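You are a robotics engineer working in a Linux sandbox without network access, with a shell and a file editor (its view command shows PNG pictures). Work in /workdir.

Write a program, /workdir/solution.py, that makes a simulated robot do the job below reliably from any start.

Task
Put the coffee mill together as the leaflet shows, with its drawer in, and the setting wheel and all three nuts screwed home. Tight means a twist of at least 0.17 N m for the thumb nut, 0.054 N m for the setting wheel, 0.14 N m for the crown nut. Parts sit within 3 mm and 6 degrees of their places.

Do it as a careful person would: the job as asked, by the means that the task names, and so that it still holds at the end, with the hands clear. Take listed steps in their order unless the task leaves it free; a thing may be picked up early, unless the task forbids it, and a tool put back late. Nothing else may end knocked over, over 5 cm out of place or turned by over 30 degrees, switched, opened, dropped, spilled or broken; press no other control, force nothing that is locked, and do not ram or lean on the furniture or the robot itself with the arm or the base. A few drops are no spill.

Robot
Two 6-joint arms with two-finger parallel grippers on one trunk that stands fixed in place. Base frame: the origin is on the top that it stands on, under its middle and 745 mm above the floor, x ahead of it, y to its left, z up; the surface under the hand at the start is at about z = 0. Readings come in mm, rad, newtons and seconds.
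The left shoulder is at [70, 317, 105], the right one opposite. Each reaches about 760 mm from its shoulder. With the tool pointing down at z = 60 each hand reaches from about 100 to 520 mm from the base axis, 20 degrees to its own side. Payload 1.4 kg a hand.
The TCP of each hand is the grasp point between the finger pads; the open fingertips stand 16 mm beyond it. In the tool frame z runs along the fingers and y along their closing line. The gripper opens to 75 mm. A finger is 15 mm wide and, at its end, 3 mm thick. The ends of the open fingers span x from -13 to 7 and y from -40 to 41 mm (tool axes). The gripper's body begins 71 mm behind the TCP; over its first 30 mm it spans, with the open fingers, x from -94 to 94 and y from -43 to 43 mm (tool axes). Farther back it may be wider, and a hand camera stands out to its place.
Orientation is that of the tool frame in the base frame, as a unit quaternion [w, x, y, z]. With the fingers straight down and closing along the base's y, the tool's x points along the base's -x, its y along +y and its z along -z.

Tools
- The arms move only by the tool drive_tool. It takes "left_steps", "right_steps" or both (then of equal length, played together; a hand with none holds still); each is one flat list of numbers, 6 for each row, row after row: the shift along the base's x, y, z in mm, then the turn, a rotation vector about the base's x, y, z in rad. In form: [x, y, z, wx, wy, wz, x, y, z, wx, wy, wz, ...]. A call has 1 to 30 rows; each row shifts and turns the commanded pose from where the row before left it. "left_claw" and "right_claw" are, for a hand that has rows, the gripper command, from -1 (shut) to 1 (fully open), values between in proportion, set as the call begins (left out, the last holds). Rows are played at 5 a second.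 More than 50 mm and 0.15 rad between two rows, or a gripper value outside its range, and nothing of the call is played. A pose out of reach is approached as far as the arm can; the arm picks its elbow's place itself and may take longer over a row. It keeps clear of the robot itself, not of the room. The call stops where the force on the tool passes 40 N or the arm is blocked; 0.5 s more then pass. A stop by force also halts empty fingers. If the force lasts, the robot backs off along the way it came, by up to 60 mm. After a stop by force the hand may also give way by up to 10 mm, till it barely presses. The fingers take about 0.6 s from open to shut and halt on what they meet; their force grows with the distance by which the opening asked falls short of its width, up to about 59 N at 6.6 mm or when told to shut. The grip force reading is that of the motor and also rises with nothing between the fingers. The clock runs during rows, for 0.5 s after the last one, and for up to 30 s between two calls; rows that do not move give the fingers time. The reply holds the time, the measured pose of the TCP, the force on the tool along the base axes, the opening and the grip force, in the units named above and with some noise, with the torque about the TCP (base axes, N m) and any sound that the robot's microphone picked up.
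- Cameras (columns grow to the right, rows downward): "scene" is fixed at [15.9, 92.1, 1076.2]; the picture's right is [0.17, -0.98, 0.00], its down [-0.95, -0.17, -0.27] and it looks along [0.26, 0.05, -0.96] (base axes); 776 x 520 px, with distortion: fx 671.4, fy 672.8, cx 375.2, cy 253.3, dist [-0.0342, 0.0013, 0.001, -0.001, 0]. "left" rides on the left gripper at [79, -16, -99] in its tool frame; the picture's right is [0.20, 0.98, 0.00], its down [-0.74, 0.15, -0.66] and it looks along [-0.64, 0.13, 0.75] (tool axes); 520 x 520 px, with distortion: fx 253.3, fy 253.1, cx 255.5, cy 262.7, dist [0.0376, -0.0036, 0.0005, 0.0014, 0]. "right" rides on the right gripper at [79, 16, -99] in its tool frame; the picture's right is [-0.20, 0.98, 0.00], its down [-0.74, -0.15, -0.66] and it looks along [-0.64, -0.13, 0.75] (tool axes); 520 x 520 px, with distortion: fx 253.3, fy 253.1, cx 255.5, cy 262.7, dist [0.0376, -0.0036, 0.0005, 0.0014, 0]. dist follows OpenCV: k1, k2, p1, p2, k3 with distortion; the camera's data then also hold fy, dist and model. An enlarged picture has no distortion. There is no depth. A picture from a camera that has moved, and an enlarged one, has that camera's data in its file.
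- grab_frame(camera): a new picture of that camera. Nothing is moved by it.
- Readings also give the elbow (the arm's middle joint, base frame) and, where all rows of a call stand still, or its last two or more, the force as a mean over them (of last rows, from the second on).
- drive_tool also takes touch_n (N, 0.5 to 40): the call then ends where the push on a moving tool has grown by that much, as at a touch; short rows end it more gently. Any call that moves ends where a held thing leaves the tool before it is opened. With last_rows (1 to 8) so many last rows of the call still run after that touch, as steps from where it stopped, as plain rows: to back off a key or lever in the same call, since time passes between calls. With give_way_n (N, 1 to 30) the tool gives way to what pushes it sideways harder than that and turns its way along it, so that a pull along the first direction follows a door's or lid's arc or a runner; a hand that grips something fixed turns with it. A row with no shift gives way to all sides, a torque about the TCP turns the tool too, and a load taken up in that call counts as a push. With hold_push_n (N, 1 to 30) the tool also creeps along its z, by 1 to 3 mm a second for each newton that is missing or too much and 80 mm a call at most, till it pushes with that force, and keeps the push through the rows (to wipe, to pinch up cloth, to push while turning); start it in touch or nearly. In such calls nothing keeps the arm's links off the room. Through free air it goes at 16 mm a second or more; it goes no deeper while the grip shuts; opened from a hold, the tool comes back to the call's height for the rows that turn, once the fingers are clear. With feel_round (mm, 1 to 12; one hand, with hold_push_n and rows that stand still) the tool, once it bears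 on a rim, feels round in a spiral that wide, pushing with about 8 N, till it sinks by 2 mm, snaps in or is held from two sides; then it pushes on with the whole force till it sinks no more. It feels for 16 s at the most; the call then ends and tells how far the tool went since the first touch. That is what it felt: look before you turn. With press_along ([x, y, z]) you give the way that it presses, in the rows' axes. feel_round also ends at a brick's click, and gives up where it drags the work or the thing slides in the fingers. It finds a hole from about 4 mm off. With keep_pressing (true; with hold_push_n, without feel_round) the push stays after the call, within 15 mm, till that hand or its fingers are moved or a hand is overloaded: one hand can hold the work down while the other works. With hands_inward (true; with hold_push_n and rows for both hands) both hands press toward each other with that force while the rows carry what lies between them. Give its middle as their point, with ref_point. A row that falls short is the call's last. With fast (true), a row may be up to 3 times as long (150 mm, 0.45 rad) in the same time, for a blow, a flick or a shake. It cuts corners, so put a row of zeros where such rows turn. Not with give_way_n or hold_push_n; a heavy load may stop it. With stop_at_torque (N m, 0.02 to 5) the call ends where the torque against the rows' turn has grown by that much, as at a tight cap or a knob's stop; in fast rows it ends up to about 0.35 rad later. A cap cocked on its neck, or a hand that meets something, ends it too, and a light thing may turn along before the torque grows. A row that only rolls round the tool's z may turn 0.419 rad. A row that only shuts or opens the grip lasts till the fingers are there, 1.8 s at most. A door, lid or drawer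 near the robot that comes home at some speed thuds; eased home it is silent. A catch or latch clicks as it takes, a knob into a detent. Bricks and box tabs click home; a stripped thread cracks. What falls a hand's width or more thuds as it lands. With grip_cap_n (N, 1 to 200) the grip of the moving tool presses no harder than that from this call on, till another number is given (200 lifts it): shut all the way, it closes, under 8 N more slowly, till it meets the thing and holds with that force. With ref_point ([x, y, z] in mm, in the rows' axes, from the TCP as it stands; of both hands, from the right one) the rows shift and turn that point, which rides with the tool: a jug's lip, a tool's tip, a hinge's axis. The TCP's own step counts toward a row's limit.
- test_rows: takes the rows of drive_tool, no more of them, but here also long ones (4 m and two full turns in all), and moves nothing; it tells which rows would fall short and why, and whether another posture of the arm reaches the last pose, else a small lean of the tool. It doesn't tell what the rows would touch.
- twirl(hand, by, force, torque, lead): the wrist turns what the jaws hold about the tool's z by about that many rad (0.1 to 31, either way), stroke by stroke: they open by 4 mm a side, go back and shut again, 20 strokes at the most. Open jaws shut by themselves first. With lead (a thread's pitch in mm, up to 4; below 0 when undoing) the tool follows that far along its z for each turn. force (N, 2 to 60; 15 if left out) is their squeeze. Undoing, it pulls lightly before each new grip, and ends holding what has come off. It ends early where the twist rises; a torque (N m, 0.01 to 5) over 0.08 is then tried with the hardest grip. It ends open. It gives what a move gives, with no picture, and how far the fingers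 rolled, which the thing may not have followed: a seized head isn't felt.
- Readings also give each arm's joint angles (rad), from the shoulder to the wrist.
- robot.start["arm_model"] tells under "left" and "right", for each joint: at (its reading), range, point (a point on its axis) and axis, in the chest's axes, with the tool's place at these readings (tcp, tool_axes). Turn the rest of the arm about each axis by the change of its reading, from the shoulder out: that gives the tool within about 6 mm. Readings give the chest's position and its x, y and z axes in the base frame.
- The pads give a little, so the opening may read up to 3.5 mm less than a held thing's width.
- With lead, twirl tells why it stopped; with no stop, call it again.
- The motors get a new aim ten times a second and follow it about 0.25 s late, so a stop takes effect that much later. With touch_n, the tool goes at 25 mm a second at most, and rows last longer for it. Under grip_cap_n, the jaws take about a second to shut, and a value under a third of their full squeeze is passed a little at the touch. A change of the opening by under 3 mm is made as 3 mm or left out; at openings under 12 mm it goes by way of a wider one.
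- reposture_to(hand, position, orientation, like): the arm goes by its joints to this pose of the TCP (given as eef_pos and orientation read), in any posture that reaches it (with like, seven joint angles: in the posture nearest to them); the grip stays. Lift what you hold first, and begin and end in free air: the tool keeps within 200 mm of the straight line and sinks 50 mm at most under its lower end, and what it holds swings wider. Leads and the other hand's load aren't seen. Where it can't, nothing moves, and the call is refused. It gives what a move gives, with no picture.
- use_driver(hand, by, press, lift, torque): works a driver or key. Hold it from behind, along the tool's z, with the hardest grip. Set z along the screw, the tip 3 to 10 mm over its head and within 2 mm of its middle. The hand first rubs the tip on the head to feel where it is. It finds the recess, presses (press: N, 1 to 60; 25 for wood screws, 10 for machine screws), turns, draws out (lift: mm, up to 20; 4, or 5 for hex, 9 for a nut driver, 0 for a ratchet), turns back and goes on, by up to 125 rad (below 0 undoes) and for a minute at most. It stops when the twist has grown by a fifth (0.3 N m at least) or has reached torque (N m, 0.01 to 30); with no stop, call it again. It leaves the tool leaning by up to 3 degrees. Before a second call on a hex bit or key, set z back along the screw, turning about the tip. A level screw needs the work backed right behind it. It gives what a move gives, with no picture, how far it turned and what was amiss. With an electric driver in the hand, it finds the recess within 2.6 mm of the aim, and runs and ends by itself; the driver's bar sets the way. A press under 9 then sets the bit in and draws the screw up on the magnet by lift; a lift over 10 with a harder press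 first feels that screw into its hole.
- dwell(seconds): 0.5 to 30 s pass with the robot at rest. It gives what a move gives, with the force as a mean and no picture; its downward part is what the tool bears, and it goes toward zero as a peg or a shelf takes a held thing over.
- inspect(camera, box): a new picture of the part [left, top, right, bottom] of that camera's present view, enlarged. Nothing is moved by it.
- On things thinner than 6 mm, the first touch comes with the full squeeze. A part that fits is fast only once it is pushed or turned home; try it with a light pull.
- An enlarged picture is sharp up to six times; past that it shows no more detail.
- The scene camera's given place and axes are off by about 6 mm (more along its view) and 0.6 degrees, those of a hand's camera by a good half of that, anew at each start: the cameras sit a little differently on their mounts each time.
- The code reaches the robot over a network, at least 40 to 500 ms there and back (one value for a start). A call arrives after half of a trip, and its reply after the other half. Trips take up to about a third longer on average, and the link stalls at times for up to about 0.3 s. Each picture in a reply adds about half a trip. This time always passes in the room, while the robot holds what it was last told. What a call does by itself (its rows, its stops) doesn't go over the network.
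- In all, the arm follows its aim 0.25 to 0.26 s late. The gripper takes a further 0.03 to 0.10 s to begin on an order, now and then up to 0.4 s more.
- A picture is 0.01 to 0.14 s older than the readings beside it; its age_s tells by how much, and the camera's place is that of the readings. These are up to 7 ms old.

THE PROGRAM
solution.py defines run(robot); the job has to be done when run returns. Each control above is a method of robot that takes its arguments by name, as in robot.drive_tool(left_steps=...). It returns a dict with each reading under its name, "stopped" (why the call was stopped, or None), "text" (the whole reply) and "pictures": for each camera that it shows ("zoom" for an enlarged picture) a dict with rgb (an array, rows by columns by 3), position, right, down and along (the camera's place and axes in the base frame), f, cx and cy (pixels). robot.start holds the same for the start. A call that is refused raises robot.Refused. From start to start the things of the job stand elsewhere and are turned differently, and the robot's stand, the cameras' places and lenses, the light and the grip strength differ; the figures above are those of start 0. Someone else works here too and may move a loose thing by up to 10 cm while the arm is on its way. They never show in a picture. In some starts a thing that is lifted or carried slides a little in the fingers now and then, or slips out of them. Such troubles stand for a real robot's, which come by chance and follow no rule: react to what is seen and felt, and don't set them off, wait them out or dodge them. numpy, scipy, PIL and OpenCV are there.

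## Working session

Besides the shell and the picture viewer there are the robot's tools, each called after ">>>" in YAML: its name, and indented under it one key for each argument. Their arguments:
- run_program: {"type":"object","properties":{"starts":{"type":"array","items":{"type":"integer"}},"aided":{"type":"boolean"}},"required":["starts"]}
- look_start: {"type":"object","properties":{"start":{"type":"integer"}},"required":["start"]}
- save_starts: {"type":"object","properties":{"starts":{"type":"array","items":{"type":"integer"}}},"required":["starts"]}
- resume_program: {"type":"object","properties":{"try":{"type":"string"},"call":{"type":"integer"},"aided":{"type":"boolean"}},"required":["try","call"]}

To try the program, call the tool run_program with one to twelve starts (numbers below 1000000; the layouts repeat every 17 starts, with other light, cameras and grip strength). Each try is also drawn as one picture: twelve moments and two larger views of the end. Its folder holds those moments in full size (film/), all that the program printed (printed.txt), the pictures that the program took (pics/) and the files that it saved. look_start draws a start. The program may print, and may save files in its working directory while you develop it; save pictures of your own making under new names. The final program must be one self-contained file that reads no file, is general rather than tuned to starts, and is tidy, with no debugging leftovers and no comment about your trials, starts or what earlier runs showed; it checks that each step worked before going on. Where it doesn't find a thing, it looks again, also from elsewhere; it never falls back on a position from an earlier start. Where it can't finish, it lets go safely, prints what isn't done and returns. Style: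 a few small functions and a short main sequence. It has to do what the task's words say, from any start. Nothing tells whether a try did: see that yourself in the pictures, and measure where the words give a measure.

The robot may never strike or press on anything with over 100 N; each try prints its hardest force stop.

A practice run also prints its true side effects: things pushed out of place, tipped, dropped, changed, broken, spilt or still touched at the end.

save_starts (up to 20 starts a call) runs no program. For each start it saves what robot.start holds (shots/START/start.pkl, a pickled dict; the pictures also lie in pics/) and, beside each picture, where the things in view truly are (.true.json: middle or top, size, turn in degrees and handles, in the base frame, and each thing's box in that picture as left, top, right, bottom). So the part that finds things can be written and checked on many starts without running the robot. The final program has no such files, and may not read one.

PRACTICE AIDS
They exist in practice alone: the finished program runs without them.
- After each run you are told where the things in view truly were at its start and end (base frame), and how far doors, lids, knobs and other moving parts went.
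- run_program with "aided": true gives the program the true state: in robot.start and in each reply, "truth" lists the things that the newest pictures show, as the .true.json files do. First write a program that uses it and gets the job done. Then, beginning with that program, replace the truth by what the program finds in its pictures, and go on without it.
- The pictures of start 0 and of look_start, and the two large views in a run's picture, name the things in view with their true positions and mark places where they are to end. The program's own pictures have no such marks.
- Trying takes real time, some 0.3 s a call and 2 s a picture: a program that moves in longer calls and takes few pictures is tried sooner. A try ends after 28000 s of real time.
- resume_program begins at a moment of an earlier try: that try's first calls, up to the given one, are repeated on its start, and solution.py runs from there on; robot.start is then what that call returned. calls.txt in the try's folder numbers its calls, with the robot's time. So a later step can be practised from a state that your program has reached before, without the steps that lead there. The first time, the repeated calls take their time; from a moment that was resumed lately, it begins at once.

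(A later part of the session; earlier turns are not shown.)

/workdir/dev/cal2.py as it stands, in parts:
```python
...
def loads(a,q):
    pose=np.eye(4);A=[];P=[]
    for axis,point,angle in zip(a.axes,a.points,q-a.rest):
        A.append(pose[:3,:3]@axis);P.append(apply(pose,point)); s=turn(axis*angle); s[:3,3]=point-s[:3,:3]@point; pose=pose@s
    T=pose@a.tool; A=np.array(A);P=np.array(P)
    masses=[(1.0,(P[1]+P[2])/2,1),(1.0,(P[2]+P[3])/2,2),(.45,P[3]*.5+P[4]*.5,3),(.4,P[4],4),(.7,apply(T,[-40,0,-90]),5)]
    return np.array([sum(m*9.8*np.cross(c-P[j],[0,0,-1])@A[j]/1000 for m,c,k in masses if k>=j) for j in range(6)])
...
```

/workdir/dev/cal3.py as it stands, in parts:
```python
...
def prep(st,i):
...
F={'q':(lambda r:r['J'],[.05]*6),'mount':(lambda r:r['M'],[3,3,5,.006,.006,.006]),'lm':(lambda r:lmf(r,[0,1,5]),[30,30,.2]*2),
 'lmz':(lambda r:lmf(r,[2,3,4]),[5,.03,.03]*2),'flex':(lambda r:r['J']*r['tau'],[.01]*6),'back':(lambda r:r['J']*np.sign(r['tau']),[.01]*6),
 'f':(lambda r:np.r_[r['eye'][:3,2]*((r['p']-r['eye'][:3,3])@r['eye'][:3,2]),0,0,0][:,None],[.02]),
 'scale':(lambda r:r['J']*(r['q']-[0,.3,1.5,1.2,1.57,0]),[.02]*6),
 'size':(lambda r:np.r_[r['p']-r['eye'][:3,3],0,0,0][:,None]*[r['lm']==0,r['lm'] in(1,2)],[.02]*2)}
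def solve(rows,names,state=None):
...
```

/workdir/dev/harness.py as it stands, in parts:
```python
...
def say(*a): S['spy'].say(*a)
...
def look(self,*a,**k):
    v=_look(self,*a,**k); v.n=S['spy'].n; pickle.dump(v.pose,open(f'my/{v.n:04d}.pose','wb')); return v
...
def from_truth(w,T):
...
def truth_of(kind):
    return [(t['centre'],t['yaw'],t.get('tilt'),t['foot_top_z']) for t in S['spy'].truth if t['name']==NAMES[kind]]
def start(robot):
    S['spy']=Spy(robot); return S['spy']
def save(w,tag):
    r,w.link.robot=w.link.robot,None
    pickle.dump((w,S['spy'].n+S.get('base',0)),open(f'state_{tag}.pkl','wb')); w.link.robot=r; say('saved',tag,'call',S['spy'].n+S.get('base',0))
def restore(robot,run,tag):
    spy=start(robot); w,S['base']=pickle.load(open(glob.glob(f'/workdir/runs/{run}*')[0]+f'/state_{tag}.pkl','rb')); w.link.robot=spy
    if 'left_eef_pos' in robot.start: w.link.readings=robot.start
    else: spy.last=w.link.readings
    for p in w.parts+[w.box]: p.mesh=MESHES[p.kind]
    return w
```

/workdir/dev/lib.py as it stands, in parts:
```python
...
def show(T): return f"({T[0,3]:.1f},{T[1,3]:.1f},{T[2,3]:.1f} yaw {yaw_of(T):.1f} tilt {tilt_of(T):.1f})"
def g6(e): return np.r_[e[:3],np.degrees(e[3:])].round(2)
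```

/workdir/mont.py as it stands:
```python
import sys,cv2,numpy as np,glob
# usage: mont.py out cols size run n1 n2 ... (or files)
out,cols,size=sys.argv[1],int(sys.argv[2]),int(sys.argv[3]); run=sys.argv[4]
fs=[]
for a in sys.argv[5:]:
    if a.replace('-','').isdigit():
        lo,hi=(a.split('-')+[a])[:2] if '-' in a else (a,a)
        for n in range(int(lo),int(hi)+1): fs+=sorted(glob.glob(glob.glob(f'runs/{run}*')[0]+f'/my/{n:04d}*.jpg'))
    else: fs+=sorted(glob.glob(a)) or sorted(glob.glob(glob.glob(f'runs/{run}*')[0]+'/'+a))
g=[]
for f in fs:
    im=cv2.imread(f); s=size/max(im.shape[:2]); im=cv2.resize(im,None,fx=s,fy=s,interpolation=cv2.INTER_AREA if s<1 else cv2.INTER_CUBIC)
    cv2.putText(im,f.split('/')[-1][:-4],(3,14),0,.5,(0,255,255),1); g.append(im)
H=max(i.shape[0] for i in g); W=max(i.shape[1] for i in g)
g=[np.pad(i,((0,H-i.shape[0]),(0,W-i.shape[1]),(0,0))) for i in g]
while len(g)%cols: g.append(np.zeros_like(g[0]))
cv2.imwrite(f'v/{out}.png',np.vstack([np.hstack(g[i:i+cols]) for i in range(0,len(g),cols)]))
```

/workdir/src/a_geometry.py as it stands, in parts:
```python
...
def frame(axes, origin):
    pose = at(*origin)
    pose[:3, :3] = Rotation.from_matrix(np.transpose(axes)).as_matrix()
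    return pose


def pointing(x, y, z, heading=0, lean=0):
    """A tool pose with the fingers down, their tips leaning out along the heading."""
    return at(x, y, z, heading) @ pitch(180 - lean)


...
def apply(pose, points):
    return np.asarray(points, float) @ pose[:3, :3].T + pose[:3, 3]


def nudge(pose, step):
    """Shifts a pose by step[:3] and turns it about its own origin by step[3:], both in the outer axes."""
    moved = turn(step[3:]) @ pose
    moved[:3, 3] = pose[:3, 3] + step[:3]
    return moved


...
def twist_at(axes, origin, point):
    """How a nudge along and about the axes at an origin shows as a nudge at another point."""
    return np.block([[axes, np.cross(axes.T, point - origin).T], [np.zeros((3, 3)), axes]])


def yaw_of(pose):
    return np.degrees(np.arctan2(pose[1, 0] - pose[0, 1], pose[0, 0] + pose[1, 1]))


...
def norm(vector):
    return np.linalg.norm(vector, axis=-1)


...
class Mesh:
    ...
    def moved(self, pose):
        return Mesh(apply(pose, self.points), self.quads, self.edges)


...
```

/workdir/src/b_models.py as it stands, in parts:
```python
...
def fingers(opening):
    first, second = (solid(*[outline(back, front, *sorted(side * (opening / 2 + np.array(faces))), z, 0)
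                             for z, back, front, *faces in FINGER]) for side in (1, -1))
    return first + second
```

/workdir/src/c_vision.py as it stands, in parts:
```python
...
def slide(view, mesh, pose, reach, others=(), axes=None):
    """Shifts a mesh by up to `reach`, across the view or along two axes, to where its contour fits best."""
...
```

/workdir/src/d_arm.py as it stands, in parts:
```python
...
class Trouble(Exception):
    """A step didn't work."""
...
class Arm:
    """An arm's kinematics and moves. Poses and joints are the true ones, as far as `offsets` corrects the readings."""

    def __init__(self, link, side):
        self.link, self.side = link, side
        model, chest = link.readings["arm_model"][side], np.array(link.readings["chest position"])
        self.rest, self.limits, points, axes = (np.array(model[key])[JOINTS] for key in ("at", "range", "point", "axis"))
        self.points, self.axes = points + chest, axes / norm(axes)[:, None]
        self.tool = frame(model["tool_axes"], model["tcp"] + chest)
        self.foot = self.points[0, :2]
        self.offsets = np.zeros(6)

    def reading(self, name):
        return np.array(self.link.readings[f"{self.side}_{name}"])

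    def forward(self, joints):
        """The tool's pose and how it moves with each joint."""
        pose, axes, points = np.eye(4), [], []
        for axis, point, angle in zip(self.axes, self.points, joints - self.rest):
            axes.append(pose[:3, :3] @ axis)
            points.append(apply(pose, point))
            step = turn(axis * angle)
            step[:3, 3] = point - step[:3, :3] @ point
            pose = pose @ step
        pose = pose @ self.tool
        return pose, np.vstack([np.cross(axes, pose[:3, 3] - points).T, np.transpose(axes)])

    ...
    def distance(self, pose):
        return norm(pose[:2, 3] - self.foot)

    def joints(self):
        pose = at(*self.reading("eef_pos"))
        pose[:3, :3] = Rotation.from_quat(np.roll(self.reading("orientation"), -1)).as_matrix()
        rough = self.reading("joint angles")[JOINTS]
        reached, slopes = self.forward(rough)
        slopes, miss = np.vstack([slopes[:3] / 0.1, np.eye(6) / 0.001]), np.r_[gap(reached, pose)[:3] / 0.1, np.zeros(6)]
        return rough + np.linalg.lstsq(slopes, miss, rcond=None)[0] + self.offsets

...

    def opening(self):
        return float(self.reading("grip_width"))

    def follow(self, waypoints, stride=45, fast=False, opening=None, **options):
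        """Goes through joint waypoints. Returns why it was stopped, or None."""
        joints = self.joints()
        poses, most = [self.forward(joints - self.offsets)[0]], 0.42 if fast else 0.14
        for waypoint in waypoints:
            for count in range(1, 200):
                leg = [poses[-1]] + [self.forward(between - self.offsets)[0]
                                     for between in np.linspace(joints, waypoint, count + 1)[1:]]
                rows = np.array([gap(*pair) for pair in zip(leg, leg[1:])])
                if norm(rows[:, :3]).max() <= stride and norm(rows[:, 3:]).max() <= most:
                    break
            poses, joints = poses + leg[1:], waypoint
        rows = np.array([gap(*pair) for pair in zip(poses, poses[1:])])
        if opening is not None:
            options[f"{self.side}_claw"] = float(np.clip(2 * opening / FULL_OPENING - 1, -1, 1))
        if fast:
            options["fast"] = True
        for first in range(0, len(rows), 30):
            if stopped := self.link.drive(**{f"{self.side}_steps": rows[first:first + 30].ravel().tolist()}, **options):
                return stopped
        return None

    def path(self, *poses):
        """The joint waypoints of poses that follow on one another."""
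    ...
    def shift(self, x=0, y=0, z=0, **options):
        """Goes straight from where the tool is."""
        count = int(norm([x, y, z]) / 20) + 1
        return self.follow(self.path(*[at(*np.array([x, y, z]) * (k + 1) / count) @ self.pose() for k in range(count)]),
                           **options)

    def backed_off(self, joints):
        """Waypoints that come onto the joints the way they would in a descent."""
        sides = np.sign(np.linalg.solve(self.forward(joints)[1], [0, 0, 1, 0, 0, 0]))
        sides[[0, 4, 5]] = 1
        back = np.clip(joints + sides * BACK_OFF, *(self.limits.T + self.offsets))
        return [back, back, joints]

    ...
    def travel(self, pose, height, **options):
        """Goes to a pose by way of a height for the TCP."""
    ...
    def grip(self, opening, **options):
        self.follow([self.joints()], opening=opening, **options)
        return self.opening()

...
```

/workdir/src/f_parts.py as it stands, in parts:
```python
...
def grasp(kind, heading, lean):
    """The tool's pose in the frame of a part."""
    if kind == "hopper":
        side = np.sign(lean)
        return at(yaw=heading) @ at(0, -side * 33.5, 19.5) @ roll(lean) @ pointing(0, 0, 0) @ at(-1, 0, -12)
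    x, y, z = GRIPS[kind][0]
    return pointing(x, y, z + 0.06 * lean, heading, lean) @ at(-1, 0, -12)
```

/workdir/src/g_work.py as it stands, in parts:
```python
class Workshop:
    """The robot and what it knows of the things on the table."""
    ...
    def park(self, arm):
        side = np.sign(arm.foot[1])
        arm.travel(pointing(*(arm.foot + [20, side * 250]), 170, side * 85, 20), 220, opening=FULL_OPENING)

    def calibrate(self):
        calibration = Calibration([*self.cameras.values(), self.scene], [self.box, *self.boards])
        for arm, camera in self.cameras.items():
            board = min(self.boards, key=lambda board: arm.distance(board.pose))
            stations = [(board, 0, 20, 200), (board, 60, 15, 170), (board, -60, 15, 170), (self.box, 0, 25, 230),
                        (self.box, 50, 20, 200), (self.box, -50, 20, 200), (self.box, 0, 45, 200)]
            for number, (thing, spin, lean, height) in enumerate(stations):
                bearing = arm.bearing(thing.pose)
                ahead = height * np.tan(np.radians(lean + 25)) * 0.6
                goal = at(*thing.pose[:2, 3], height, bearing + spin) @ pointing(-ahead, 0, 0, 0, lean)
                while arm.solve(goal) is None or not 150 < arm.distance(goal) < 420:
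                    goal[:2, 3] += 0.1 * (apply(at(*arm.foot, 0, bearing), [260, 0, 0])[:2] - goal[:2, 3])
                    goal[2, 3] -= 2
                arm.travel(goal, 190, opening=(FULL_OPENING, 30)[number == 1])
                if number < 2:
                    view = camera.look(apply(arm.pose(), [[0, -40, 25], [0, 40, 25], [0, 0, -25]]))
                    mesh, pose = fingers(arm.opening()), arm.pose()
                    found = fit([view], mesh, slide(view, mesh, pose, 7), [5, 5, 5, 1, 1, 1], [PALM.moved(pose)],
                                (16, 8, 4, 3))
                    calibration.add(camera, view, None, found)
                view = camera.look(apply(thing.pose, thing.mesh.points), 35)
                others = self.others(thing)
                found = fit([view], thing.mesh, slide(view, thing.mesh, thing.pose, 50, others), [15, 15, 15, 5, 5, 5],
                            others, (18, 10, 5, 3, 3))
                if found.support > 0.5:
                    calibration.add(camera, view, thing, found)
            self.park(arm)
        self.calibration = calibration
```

```bash
cd /workdir/dev; cat > t.py <<'E'
from cal3 import *
def B(r): return twist_at(np.eye(3),np.array([60,300*r['side'],0]),r['p'])*(r['lm'] is not None)
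F['base']=(lambda r:B(r)[:,2:5],[5,.015,.02])
rng=np.random.default_rng(0)
for N in (4,6,8,12):
  E=[]
  for st in data:
    for i in (0,1):
        rows,off,mount,LM=prep(st,i); state=np.r_[off,gap(np.eye(4),mount)]; names=['q','mount','lm','base']
        for r in rows: r['side']=1-2*i
        fing=[r for r in rows if r['lm'] is None][:2]; A=[r for r in rows if r['lm']==0]; Bd=[r for r in rows if r['lm']]
        for k in range(10):
            sub=fing+[A[j] for j in rng.permutation(len(A))[:N//2]]+[Bd[j] for j in rng.permutation(len(Bd))[:N//2]]
            x,m=solve(sub,names,state)
            E+=[r['back']@(r['e']-np.hstack([F[n][0](r) for n in names])@x) for r in A+Bd if not any(r is s for s in sub)]
  print(N,g6(1.48*np.median(np.abs(E),0)),g6(np.percentile(np.abs(E),95,axis=0)))
E
python3 t.py; cd ..; python3 - <<'E'
s=open('src/d_arm.py').read()
s=s.replace('''as far as `offsets` corrects the readings."""''','''as far as `offsets` and `base` tell."""''')
s=s.replace('''        self.offsets = np.zeros(6)
''','''        self.offsets, self.base = np.zeros(6), np.eye(4)
''')
s=s.replace('''    def forward(self, joints):
        """The tool's pose and how it moves with each joint."""
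        pose, axes, points = np.eye(4), [], []''','''    def forward(self, joints, base=None):
        """The tool's pose and how it moves with each joint."""
        pose, axes, points = self.base if base is None else base, [], []''')
s=s.replace("reached, slopes = self.forward(rough)","reached, slopes = self.forward(rough, np.eye(4))")
s=s.replace('''        poses, most = [self.forward(joints - self.offsets)[0]], 0.42 if fast else 0.14''','''        poses, most = [self.as_read(joints)], 0.42 if fast else 0.14''')
s=s.replace('''                leg = [poses[-1]] + [self.forward(between - self.offsets)[0]
                                     for between in np.linspace(joints, waypoint, count + 1)[1:]]''','''                leg = [self.as_read(between) for between in np.linspace(joints, waypoint, count + 1)]''')
s=s.replace('''    def opening(self):''','''    def as_read(self, joints):
        return self.forward(joints - self.offsets, np.eye(4))[0]

    def opening(self):''')
open('src/d_arm.py','w').write(s)
E
cat > src/e_calibration.py <<'E'


# ---------------------------------------------------------------- calibration

# How far off the given figures may be: an arm's joints, its base and its camera; the fixed camera; a landmark.
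ARM_DOUBT = [0.03, 0.02, 0.02, 0.04, 0.04, 0.05] + [8, 8, 5, 0.015, 0.02, 1e-4] + [3, 3, 5, 0.006, 0.006, 0.006]
SCENE_DOUBT = [1e-4] * 12 + [6, 6, 10, 0.012, 0.012, 0.012]
LANDMARK_DOUBT = [30, 30, 0.2]


class Calibration:
    """Finds the errors of the arms and cameras from sightings of things that stand on the table."""

    def __init__(self, cameras, landmarks):
        self.cameras, self.landmarks = cameras, landmarks
        self.doubt = np.concatenate([ARM_DOUBT if camera.arm else SCENE_DOUBT for camera in cameras]
                                    + [LANDMARK_DOUBT] * len(landmarks))
        self.sightings = []

    def add(self, camera, view, landmark, found):
        """Takes in a fit; without a landmark it is one of the camera's own fingers."""
        joints = camera.arm.joints() - camera.arm.offsets if camera.arm else None
        self.sightings.append((camera, joints, inv(view.pose) @ found.pose, landmark, found.firmness))
        for _ in range(3):
            self.improve()

    def terms(self, camera, joints, relative, landmark, firmness):
        """A sighting's miss and how it depends on the unknowns, both weighted."""
        carrier = camera.arm.forward(joints + camera.arm.offsets)[0] if camera.arm else np.eye(4)
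        eye = carrier @ camera.given @ camera.mount
        seen = eye @ relative
        point, first = seen[:3, 3], 18 * self.cameras.index(camera)
        slopes = np.zeros((6, len(self.doubt)))
        slopes[:, first + 12:first + 18] = twist_at(eye[:3, :3], eye[:3, 3], point)
        spread = np.linalg.inv(firmness) + np.diag(np.repeat([0.15, 0.001], 3) ** 2)
        if landmark:
            slopes[[0, 1, 5], 18 * len(self.cameras) + 3 * self.landmarks.index(landmark) + np.arange(3)] = -1
        if landmark and camera.arm:
            swing = twist_at(np.eye(3), carrier[:3, 3], point) @ camera.arm.forward(joints + camera.arm.offsets)[1]
            slopes[:, first:first + 12] = np.c_[swing, twist_at(np.eye(3), camera.arm.base[:3, 3], point)]
            spread += swing @ swing.T * np.radians(0.1) ** 2
        weights = np.linalg.inv(np.linalg.cholesky(spread))
        return weights @ gap(seen, landmark.pose if landmark else carrier), weights @ slopes

    def improve(self):
        misses, slopes = map(np.array, zip(*(self.terms(*sighting) for sighting in self.sightings)))
        state = np.zeros(len(self.doubt))
        for row, camera in zip(state[:18 * len(self.cameras)].reshape(-1, 18), self.cameras):
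            row[12:] = gap(np.eye(4), camera.mount)
            if camera.arm:
                row[:12] = np.r_[camera.arm.offsets, gap(at(*camera.arm.foot), camera.arm.base)]
        trust = np.ones(len(misses))
        for _ in range(6):
            trusted = (slopes * trust[:, None, None]).reshape(-1, len(state))
            step = np.linalg.solve(trusted.T @ slopes.reshape(-1, len(state)) + np.diag(self.doubt ** -2),
                                   trusted.T @ misses.ravel() - state / self.doubt ** 2)
            self.misses = norm(misses - slopes @ step)
            trust = 1 / (1 + (self.misses / 4) ** 2)
        for row, camera in zip(step[:18 * len(self.cameras)].reshape(-1, 18), self.cameras):
            camera.mount = camera.mount @ nudge(np.eye(4), row[12:])
            if camera.arm:
                camera.arm.offsets, camera.arm.base = camera.arm.offsets + row[:6], nudge(camera.arm.base, row[6:12])
        for (x, y, yaw), landmark in zip(step[18 * len(self.cameras):].reshape(-1, 3), self.landmarks):
            landmark.pose = nudge(landmark.pose, np.array([x, y, 0, 0, 0, yaw]))
E
python3 - <<'E'
s=open('/workdir/src/d_arm.py').read()
s=s.replace('''        self.points, self.axes = points + chest, axes / norm(axes)[:, None]
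        self.tool = frame(model["tool_axes"], model["tcp"] + chest)
        self.foot = self.points[0, :2]
        self.offsets, self.base = np.zeros(6), np.eye(4)
''','''        self.foot = points[0, :2] + chest[:2]
        lift = chest - [*self.foot, 0]
        self.points, self.axes = points + lift, axes / norm(axes)[:, None]
        self.tool = frame(model["tool_axes"], model["tcp"] + lift)
        self.offsets, self.base = np.zeros(6), at(*self.foot)
''')
s=s.replace("self.forward(rough, np.eye(4))","self.forward(rough, at(*self.foot))").replace("self.forward(joints - self.offsets, np.eye(4))","self.forward(joints - self.offsets, at(*self.foot))")
open('/workdir/src/d_arm.py','w').write(s)
E
```

```text
4 [0.95 0.99 0.74 0.2  0.24 0.11] [2.66 2.57 1.97 0.5  0.52 0.23]
6 [0.79 0.82 0.67 0.19 0.24 0.1 ] [1.97 1.89 1.79 0.5  0.48 0.21]
8 [0.71 0.73 0.64 0.18 0.23 0.1 ] [1.63 1.59 1.59 0.44 0.45 0.22]
12 [0.65 0.67 0.54 0.15 0.2  0.09] [1.31 1.33 1.47 0.36 0.37 0.19]
```

```bash
cd /workdir
python3 - <<'E'
s=open('src/g_work.py').read()
i=s.index('    def calibrate(self):')
s=s[:i]+'''    def calibrate(self):
        calibration = self.calibration = Calibration([*self.cameras.values(), self.scene], [self.box, *self.boards])
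        for arm, camera in self.cameras.items():
            board = min(self.boards, key=lambda board: arm.distance(board.pose))
            stations = [(board, 0, 12, 185), (board, 55, 12, 160), (board, -55, 22, 160), (self.box, 0, 12, 190),
                        (self.box, 60, 20, 185), (self.box, -60, 15, 175), (self.box, 0, 35, 200)]
            for number, (thing, spin, lean, height) in enumerate(stations):
                bearing = arm.bearing(thing.pose)
                ahead = height * np.tan(np.radians(lean + 25)) * 0.6
                goal = at(*thing.pose[:2, 3], height, bearing + spin) @ pointing(-ahead, 0, 0, 0, lean)
                while arm.solve(goal, margin=0.08) is None or not 150 < arm.distance(goal) < 420:
                    goal[:2, 3] += 0.1 * (apply(at(*arm.foot, 0, bearing), [260, 0, 0])[:2] - goal[:2, 3])
                    goal[2, 3] -= 1
                arm.travel(goal, 185, opening=(62, 30)[number == 1])
                if number < 2:
                    view = camera.look(apply(arm.pose(), [[0, -42, 25], [0, 42, 25], [0, 0, -25]]))
                    mesh, pose = fingers(arm.opening()), arm.pose()
                    found = fit([view], mesh, slide(view, mesh, pose, 7), [5, 5, 5, 1, 1, 1], [PALM.moved(pose)],
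                                (16, 8, 4, 3))
                    calibration.add(camera, view, None, found)
                view = camera.look(apply(thing.pose, thing.mesh.points), 35)
                others = self.others(thing)
                found = fit([view], thing.mesh, slide(view, thing.mesh, thing.pose, 50, others), [15, 15, 15, 5, 5, 5],
                            others, (18, 10, 5, 3, 3))
                if found.support > 0.55:
                    calibration.add(camera, view, thing, found)
            self.park(arm)

    def sight(self, arm, part, reach=20):
        """Looks at a thing that stands about where it is thought to be."""
        mesh = self.mill() if part is self.box else part.mesh
        view, others = self.cameras[arm].look(apply(part.pose, mesh.points), reach), self.others(part)
        found = fit([view], mesh, slide(view, mesh, part.pose, reach, others, np.eye(4)), [5, 5, 0.7, 0.2, 0.2, 6], others,
                    (12, 6, 4, 3))
        if found.support < 0.5:
            raise Trouble(f"the {part.name} isn't where it was")
        part.pose = at(*found.pose[:3, 3], yaw_of(found.pose))

    def take(self, arm, part, hold, above):
        """Closes the fingers on a part; hold is the tool's pose in the part's frame."""
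        width = GRIPS[part.kind][1]
        arm.travel(at(z=above) @ part.pose @ hold, 185, opening=width + 16)
        self.sight(arm, part)
        arm.aim(at(z=above - 10) @ part.pose @ hold)
        self.sight(arm, part, 5)
        arm.follow(arm.backed_off(arm.path(at(z=above - 12) @ part.pose @ hold)[0])
                   + arm.path(at(z=above / 2 - 6) @ part.pose @ hold, part.pose @ hold))
        self.miss = gap(part.pose @ hold, arm.pose())
        if abs(arm.grip(0) - width + 1) > 3:
            raise Trouble(f"the fingers missed the {part.name}")
        self.hold = inv(part.pose) @ arm.pose()
        self.hold = inv(at(0, -apply(inv(self.hold), GRIPS[part.kind][0])[1], 0) @ inv(self.hold))

    def check_hold(self, arm, part, view=None):
        pose = arm.pose() @ inv(self.hold)
        view = view or self.cameras[arm].look(apply(pose, part.mesh.points), 8)
        found = fit([view], part.mesh, pose, [2, 1, 2, 1.5, 4, 3], self.others(part), (14, 7, 4, 3), arm.pose()[:3, :3])
        self.hold, part.pose = inv(found.pose) @ arm.pose(), found.pose
        return found

    def compare(self, arm, part):
        """Looks at the mill and the held part together."""
        camera, mill = self.cameras[arm], self.mill()
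        part.pose = arm.pose() @ inv(self.hold)
        wide = camera.look(apply(self.box.pose, mill.points), 12)
        close = camera.look(apply(part.pose, part.mesh.points), 14)
        others = self.others(self.box)
        pose = slide(wide, mill, self.box.pose, 10, others, np.eye(4))
        self.box.pose = fit([wide, close], mill, pose, [4, 4, 1.5, 0.4, 0.4, 3], others, (10, 5, 3, 3)).pose
        self.check_hold(arm, part, close)

    def steer(self, arm, part, place, tolerance=0.5):
        """Brings the held part to a place in the box's frame."""
        for _ in range(6):
            self.compare(arm, part)
            self.miss = gap(self.box.pose @ place, part.pose)
            if norm(self.miss[:2]) < tolerance and norm(self.miss[3:5]) < 0.02:
                return
            arm.aim(self.box.pose @ place @ self.hold)

    def move_box(self, arm, goal, heading):
        hold = grasp("box", heading, 8)
        self.take(arm, self.box, hold, 85)
        step = gap(self.box.pose, goal)
        step[2] = 0
        arm.follow(arm.path(*[nudge(self.box.pose, step * k / 8) @ self.hold for k in range(1, 9)]), stride=20)
        self.box.pose = nudge(self.box.pose, step)
        arm.grip(24)
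        arm.shift(z=75)
        self.sight(arm, self.box)
'''
open('src/g_work.py','w').write(s)
E
cat > solution.py <<'E'
import sys; sys.path.insert(0,'/workdir/dev')
from harness import *
def run(robot):
    spy=start(robot); w=Workshop(spy); L,R=w.arms
    for a in w.arms: w.park(a)
    spy.grab_frame(camera='scene'); from_truth(w,spy.truth); old=[b.pose.copy() for b in w.boards]
    w.calibrate()
    for p in w.parts:
        i=p.kind not in ('drawer','seat','ring','spindle','pillar'); p.pose=w.boards[i].pose@inv(old[i])@p.pose
    for a,c in w.cameras.items(): say(a.side,np.degrees(a.offsets),g6(gap(at(*a.foot),a.base)),g6(gap(np.eye(4),c.mount)))
    say(w.calibration.misses,[show(l.pose) for l in w.calibration.landmarks])
    save(w,'cal')
    w.move_box(L,at(235,105,0,180),100); say('miss',g6(w.miss),show(w.box.pose),truth_of('box'))
    save(w,'box')
    d=w.parts[0]; hold=grasp('drawer',90,25)
    w.take(L,d,hold,45); say('miss',g6(w.miss),L.opening())
    L.shift(z=50); w.check_hold(L,d); say(show(d.pose))
    place=at(0,-108,2.5)@d.home
    L.travel(at(z=25)@w.box.pose@place@w.hold,130); w.compare(L,d)
    L.aim(w.box.pose@place@w.hold); w.steer(L,d,place,.8); say('miss',g6(w.miss))
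    save(w,'drawer0')
    for y,z in ((-85,2),(-50,1),(-10,.7),(2,.7)):
        L.follow(L.path(w.box.pose@at(0,y,z)@d.home@w.hold),stride=12); say(y,g6(gap(w.box.pose@at(0,y,z)@d.home@w.hold,L.pose())),L.reading('force'))
    L.grip(34); L.shift(*w.box.pose[:3,:3]@[0,-15,40]); w.compare(L,d); say(truth_of('drawer'),truth_of('box'))
    d.fitted=True; save(w,'drawer')
E
```

```text
(no output)
```

>>> run_program:
  starts: [9]
  aided: true

```text
start 9: the program crashed; ended at 109 s after 47 calls; force stops 0; side effects: none; picture: runs/012_start9/film.png
truly, at the start (base frame, mm): mill box middle [298.0, 214.0, 69.0], turned -80.0 degrees; grounds drawer middle [275.0, 508.0, 29.0], turned -87.0 degrees; burr seat middle [288.0, 375.0, 21.0], turned 3.0 degrees; burr ring middle [417.0, 449.0, 18.0], turned -87.0 degrees; burr spindle middle [426.0, 374.0, 64.0], turned -87.0 degrees; bean hopper middle [424.0, -169.0, 24.0], turned -89.0 degrees; brass pillar middle [417.0, 551.0, 33.0], turned -87.0 degrees; brass pillar middle [419.0, 506.0, 33.0], turned -87.0 degrees; bearing bridge middle [392.0, -79.0, 19.0], turned 1.0 degrees; thrust washer middle [257.0, -81.0, 18.0], turned -89.0 degrees; mill crank middle [330.0, -17.0, 34.0], turned 1.0 degrees; thumb nut middle [243.0, -142.0, 14.0], turned -89.0 degrees; thumb nut middle [244.0, -197.0, 14.0], turned -89.0 degrees; setting wheel middle [308.0, -136.0, 13.0], turned -89.0 degrees; crown nut middle [309.0, -196.0, 17.0], turned -89.0 degrees; crank board middle [343.0, -105.0, 8.0], turned -89.0 degrees
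truly, at the end (base frame, mm): mill box middle [216.0, 145.0, 69.0], turned -136.0 degrees; grounds drawer middle [275.0, 508.0, 29.0], turned -87.0 degrees; burr seat middle [288.0, 375.0, 21.0], turned 3.0 degrees; burr ring middle [417.0, 449.0, 18.0], turned -87.0 degrees; burr spindle middle [426.0, 374.0, 64.0], turned -87.0 degrees; bean hopper middle [424.0, -169.0, 24.0], turned -89.0 degrees; brass pillar middle [417.0, 551.0, 33.0], turned -87.0 degrees; brass pillar middle [419.0, 506.0, 33.0], turned -87.0 degrees; bearing bridge middle [392.0, -79.0, 19.0], turned 1.0 degrees; thrust washer middle [257.0, -81.0, 18.0], turned -89.0 degrees; mill crank middle [330.0, -17.0, 34.0], turned 1.0 degrees; thumb nut middle [243.0, -142.0, 14.0], turned -89.0 degrees; thumb nut middle [244.0, -197.0, 14.0], turned -89.0 degrees; crown nut middle [309.0, -196.0, 17.0], turned -89.0 degrees; crank board middle [343.0, -105.0, 8.0], turned -89.0 degrees; burr board middle [342.0, 450.0, 11.0], turned -87.0 degrees
Traceback (most recent call last):
  File "solution.py", line 13, in run
    w.move_box(L,at(235,105,0,180),100); say('miss',g6(w.miss),show(w.box.pose),truth_of('box'))
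    ~~~~~~~~~~^^^^^^^^^^^^^^^^^^^^^^^^^
  File "/workdir/src/g_work.py", line 122, in move_box
    self.sight(arm, self.box)
    ~~~~~~~~~~^^^^^^^^^^^^^^^
  File "/workdir/src/g_work.py", line 68, in sight
    raise Trouble(f"the {part.name} isn't where it was")
lib.Trouble: the box isn't where it was
```

```bash
cd /workdir; grep -v 'fit calibrate' runs/012*/out.txt; python3 mont.py a 6 270 012 $(ls runs/012*/my/*_fit.jpg | tail -n +19)
```

```text
[37 t=90] left [-0.38  0.62 -0.99 -0.43  0.92 -5.26] [ 0.01 -5.62 -2.82 -0.21 -0.92  0.  ] [ 5.2  -0.7  -4.78  0.09 -0.35  0.41]
[37 t=90] right [-0.35  1.06  0.1  -0.08  2.   -1.61] [-0.01  5.62  1.08 -0.03 -1.09 -0.  ] [-5.05  1.93 -2.44  0.15  0.69 -0.29]
[37 t=90] [8.06 1.15 3.61 1.61 1.51 1.96 3.01 2.91 3.74 4.91 0.9  4.17 1.45 1.62 1.4  1.43 1.64 1.99] ['(311.8,217.4,0.0 yaw -80.9 tilt 0.0)', '(345.4,453.6,0.0 yaw -87.5 tilt 0.0)', '(345.2,-105.6,0.0 yaw -89.5 tilt 0.0)']
[37 t=90] saved cal call 37
[39 t=95]   fit sight box [39] 0.80 (312.1,217.3,-0.2 yaw -80.9 tilt 0.2) [ 0.59  0.25 -0.24 -0.14 -0.13 -0.02]
[41 t=97]   fit sight box [41] 0.79 (313.2,217.6,-0.0 yaw -80.8 tilt 0.4) [ 0.24 -0.59  0.23 -0.31 -0.29  0.14]
[47 t=108]   fit sight box [47] 0.19 (247.7,85.5,-0.7 yaw 179.8 tilt 0.1) [ 0.79 -0.79 -0.66 -0.   -0.07 -0.22]
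```

```bash
cd /workdir; cat > dev/calls.py <<'E'
import sys,json,glob,numpy as np
run,a,b=sys.argv[1],int(sys.argv[2]),int(sys.argv[3])
for l in open(glob.glob(f'/workdir/runs/{run}*')[0]+'/log.jsonl'):
    l=json.loads(l)
    if a<=l['n']<=b and 'time' in l['r']:
        r=l['r']; k=l['args']; hs=[h for h in ('left','right') if h+'_steps' in k or k.get('hand')==h] or ['left']
        for h in hs:
            rows=np.array(k.get(h+'_steps',[0]*6)).reshape(-1,6); s=rows.sum(0)
            print(l['n'],f"t{r['time']:.0f}",h[0],len(rows),s[:3].round(1),np.degrees(s[3:]).round(0),{x:round(y,2) for x,y in k.items() if 'steps' not in x and not isinstance(y,(list,str))} or '','p',r[h+'_eef_pos'],'F',r[h+'_force'],'T',r[h+'_wrist_torque'],'w',r[h+'_grip_width'],r[h+'_grip_force'],(r['stopped'] or '')[:40])
E
python3 dev/calls.py 012 38 47; python3 mont.py a 3 400 012 39-47
```

```text
38 t95 l 17 [ 224.8 -375.     2.1] [ -9.   6. -67.] {'left_claw': -0.41} p [315.7, 169.3, 170.5] F [3.3, -2.8, 2.2] T [0.05, 0.04, 0.03] w 21.8 0.2 
40 t97 l 3 [ 0.3 -2.1 -9.9] [-0.  0.  0.]  p [315.8, 166.9, 159.0] F [1.6, -0.5, 0.4] T [0.03, 0.01, 0.03] w 21.8 0.1 
42 t100 l 5 [ -0.1   1.1 -73.2] [-0.  0. -0.]  p [315.6, 167.4, 87.6] F [3.7, -0.8, 1.5] T [0.07, 0.03, -0.03] w 21.8 0.1 
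43 t101 l 1 [0. 0. 0.] [0. 0. 0.] {'left_claw': -1.0} p [315.5, 167.3, 86.8] F [2.3, -1.5, 1.8] T [0.01, 0.09, 0.03] w 5.4 58.6 
44 t105 l 16 [-140.   -53.7    1.2] [ -3.   0. -99.]  p [181.2, 112.6, 86.8] F [2.3, -0.1, -1.3] T [-0.07, -0.02, 0.1] w 5.6 59.1 
45 t107 l 1 [0. 0. 0.] [0. 0. 0.] {'left_claw': -0.36} p [180.4, 113.1, 88.6] F [2.1, -1.2, 0.1] T [-0.02, -0.05, 0.02] w 23.5 0.1 
46 t108 l 4 [ 1.5 -0.7 75. ] [-0.  0.  0.]  p [179.5, 115.4, 165.1] F [-0.3, 1.4, -1.9] T [-0.04, -0.05, 0.04] w 23.5 0.1 
```

View /workdir/runs/012_start9/film.png

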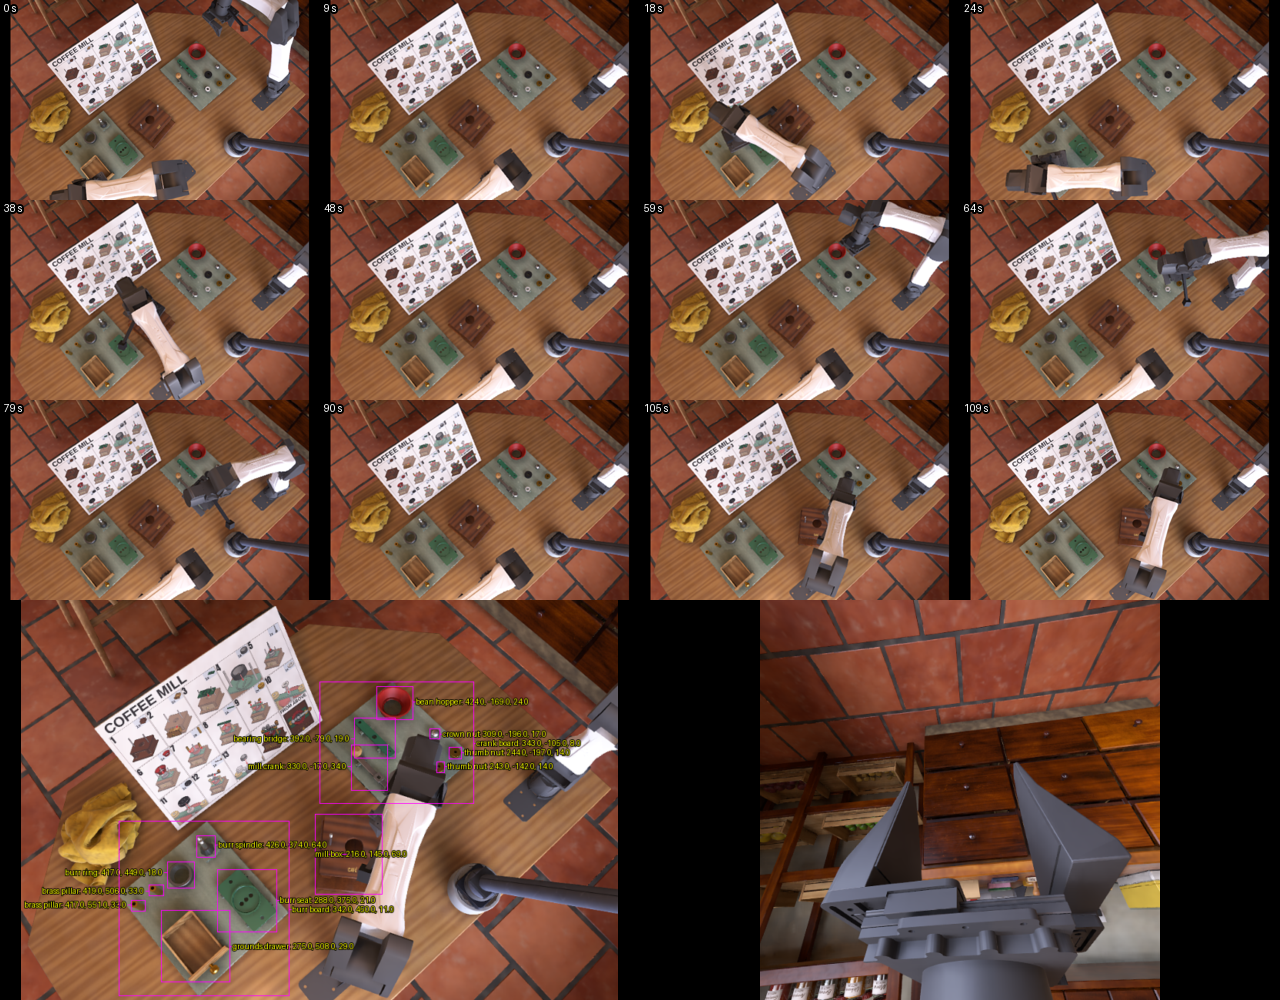

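```bash
cd /workdir
python3 - <<'E'
s=open('src/g_work.py').read()
s=s.replace('''        arm.follow(arm.path(*[nudge(self.box.pose, step * k / 8) @ self.hold for k in range(1, 9)]), stride=20)
''','''        arm.shift(z=22)
        arm.follow(arm.path(*[at(z=22) @ nudge(self.box.pose, step * k / 8) @ self.hold for k in range(1, 9)]), stride=25)
        arm.shift(z=-22, stride=8)
''')
open('src/g_work.py','w').write(s)
E
cat > solution.py <<'E'
import sys; sys.path.insert(0,'/workdir/dev')
from harness import *
def run(robot):
    w=restore(robot,'012','cal'); L,R=w.arms
    w.move_box(L,at(235,105,0,180),90); say('miss',g6(w.miss),show(w.box.pose),truth_of('box'))
    save(w,'box')
    d=w.parts[0]; hold=grasp('drawer',90,25)
    w.take(L,d,hold,45); say('miss',g6(w.miss),L.opening())
    L.shift(z=50); w.check_hold(L,d); say(show(d.pose))
    place=at(0,-108,2.5)@d.home
    L.travel(at(z=25)@w.box.pose@place@w.hold,130); w.compare(L,d)
    L.aim(w.box.pose@place@w.hold); w.steer(L,d,place,.8); say('miss',g6(w.miss))
    save(w,'drawer0')
    for y,z in ((-85,2),(-50,1),(-10,.7),(2,.7)):
        L.follow(L.path(w.box.pose@at(0,y,z)@d.home@w.hold),stride=12); say(y,g6(gap(w.box.pose@at(0,y,z)@d.home@w.hold,L.pose())),L.reading('force'))
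    L.grip(34); L.shift(*w.box.pose[:3,:3]@[0,-15,40]); d.fitted=True; w.sight(L,w.box); say(truth_of('drawer'),truth_of('box'))
    save(w,'drawer')
E
tail -3 runs/012*/calls.txt; sed -n 36,39p runs/012*/calls.txt | cut -c1-150
```

```text
45 106.7 s drive_tool
46 108.4 s drive_tool
47 108.8 s inspect
36 83.7 s inspect
37 90.4 s drive_tool
38 94.7 s drive_tool
39 95.1 s inspect
```

>>> resume_program:
  try: "012_start9"
  call: 37
  aided: true

```text
start 9: the program crashed; ended at 112 s after 12 calls; force stops 0; side effects: none; picture: runs/013_start9/film.png
truly, at the start (base frame, mm): mill box middle [298.0, 214.0, 69.0], turned -80.0 degrees; grounds drawer middle [275.0, 508.0, 29.0], turned -87.0 degrees; burr seat middle [288.0, 375.0, 21.0], turned 3.0 degrees; burr ring middle [417.0, 449.0, 18.0], turned -87.0 degrees; burr spindle middle [426.0, 374.0, 64.0], turned -87.0 degrees; bean hopper middle [424.0, -169.0, 24.0], turned -89.0 degrees; brass pillar middle [417.0, 551.0, 33.0], turned -87.0 degrees; brass pillar middle [419.0, 506.0, 33.0], turned -87.0 degrees; bearing bridge middle [392.0, -79.0, 19.0], turned 1.0 degrees; thrust washer middle [257.0, -81.0, 18.0], turned -89.0 degrees; mill crank middle [330.0, -17.0, 34.0], turned 1.0 degrees; thumb nut middle [243.0, -142.0, 14.0], turned -89.0 degrees; thumb nut middle [244.0, -197.0, 14.0], turned -89.0 degrees; setting wheel middle [308.0, -136.0, 13.0], turned -89.0 degrees; crown nut middle [309.0, -196.0, 17.0], turned -89.0 degrees; crank board middle [343.0, -105.0, 8.0], turned -89.0 degrees
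truly, at the end (base frame, mm): mill box middle [228.0, 130.0, 69.0], turned -149.0 degrees; grounds drawer middle [275.0, 508.0, 29.0], turned -87.0 degrees; burr seat middle [288.0, 375.0, 21.0], turned 3.0 degrees; burr ring middle [417.0, 449.0, 18.0], turned -87.0 degrees; burr spindle middle [426.0, 374.0, 64.0], turned -87.0 degrees; bean hopper middle [424.0, -169.0, 24.0], turned -89.0 degrees; brass pillar middle [417.0, 551.0, 33.0], turned -87.0 degrees; brass pillar middle [419.0, 506.0, 33.0], turned -87.0 degrees; bearing bridge middle [392.0, -79.0, 19.0], turned 1.0 degrees; mill crank middle [330.0, -17.0, 34.0], turned 1.0 degrees; thumb nut middle [243.0, -142.0, 14.0], turned -89.0 degrees; thumb nut middle [244.0, -197.0, 14.0], turned -89.0 degrees; setting wheel middle [308.0, -136.0, 13.0], turned -89.0 degrees; crown nut middle [309.0, -196.0, 17.0], turned -89.0 degrees; crank board middle [343.0, -105.0, 8.0], turned -89.0 degrees; burr board middle [342.0, 450.0, 11.0], turned -87.0 degrees
Traceback (most recent call last):
  File "solution.py", line 5, in run
    w.move_box(L,at(235,105,0,180),90); say('miss',g6(w.miss),show(w.box.pose),truth_of('box'))
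    ~~~~~~~~~~^^^^^^^^^^^^^^^^^^^^^^^^
  File "/workdir/src/g_work.py", line 124, in move_box
    self.sight(arm, self.box)
    ~~~~~~~~~~^^^^^^^^^^^^^^^
  File "/workdir/src/g_work.py", line 68, in sight
    raise Trouble(f"the {part.name} isn't where it was")
lib.Trouble: the box isn't where it was
```

```bash
cd /workdir; cat runs/013*/out.txt; python3 dev/calls.py 013 1 99; python3 mont.py a 5 320 013 'my/*_fit.jpg'
```

```text
[2 t=95]   fit sight box [2] 0.81 (312.8,217.1,-0.1 yaw -80.8 tilt 0.5) [-0.02 -0.05 -0.08 -0.38 -0.37  0.05]
[4 t=97]   fit sight box [4] 0.83 (313.0,217.2,-0.0 yaw -80.8 tilt 0.5) [-0.3  -0.46  0.05 -0.32 -0.35 -0.02]
[12 t=111]   fit sight box [12] 0.19 (244.4,84.9,-0.2 yaw -179.7 tilt 0.1) [-0.31 -0.11 -0.17  0.05  0.05  0.29]
1 t95 l 17 [ 224.1 -375.1    2.1] [ -8.   7. -77.] {'left_claw': -0.41} p [315.2, 169.2, 169.2] F [0.6, -0.6, 1.8] T [0.03, 0.05, 0.0] w 21.8 0.1 
3 t97 l 3 [ 1.  -2.2 -8.5] [-0. -0.  0.]  p [315.4, 166.1, 159.9] F [1.0, -1.4, -0.3] T [0.0, 0.01, 0.03] w 21.8 0.0 
5 t100 l 5 [ -0.7   1.4 -74.1] [-0. -0. -0.]  p [316.4, 167.2, 88.0] F [2.3, -1.0, 0.9] T [0.05, 0.01, -0.02] w 21.8 0.1 
6 t101 l 1 [0. 0. 0.] [0. 0. 0.] {'left_claw': -1.0} p [315.7, 167.0, 87.0] F [2.2, -0.8, 1.7] T [0.07, 0.16, 0.0] w 5.4 59.3 
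7 t102 l 2 [ 0.5 -0.1 22. ] [-0. -0. -0.]  p [314.7, 167.1, 99.5] F [-0.5, 1.0, -7.5] T [-0.23, -0.05, -0.02] w 5.4 58.8 
8 t107 l 16 [-138.6  -54.2   10.6] [ -3.  -0. -99.]  p [184.0, 110.2, 119.1] F [2.3, -0.9, -0.2] T [-0.02, 0.13, 0.12] w 5.8 59.0 
9 t108 l 4 [ -0.4   0.2 -22. ] [ 0. -0. -0.]  p [184.0, 110.0, 117.7] F [3.4, -0.3, 15.7] T [0.04, 0.49, 0.01] w 5.8 58.7 
10 t110 l 1 [0. 0. 0.] [0. 0. 0.] {'left_claw': -0.36} p [179.1, 115.1, 103.1] F [0.9, 0.5, 1.8] T [0.05, 0.0, 0.0] w 23.7 0.0 
11 t111 l 4 [ 1.4 -0.7 75.1] [-0.  0.  0.]  p [179.3, 114.4, 171.9] F [-0.4, 2.4, -2.6] T [-0.03, -0.07, -0.03] w 23.7 0.0 
```

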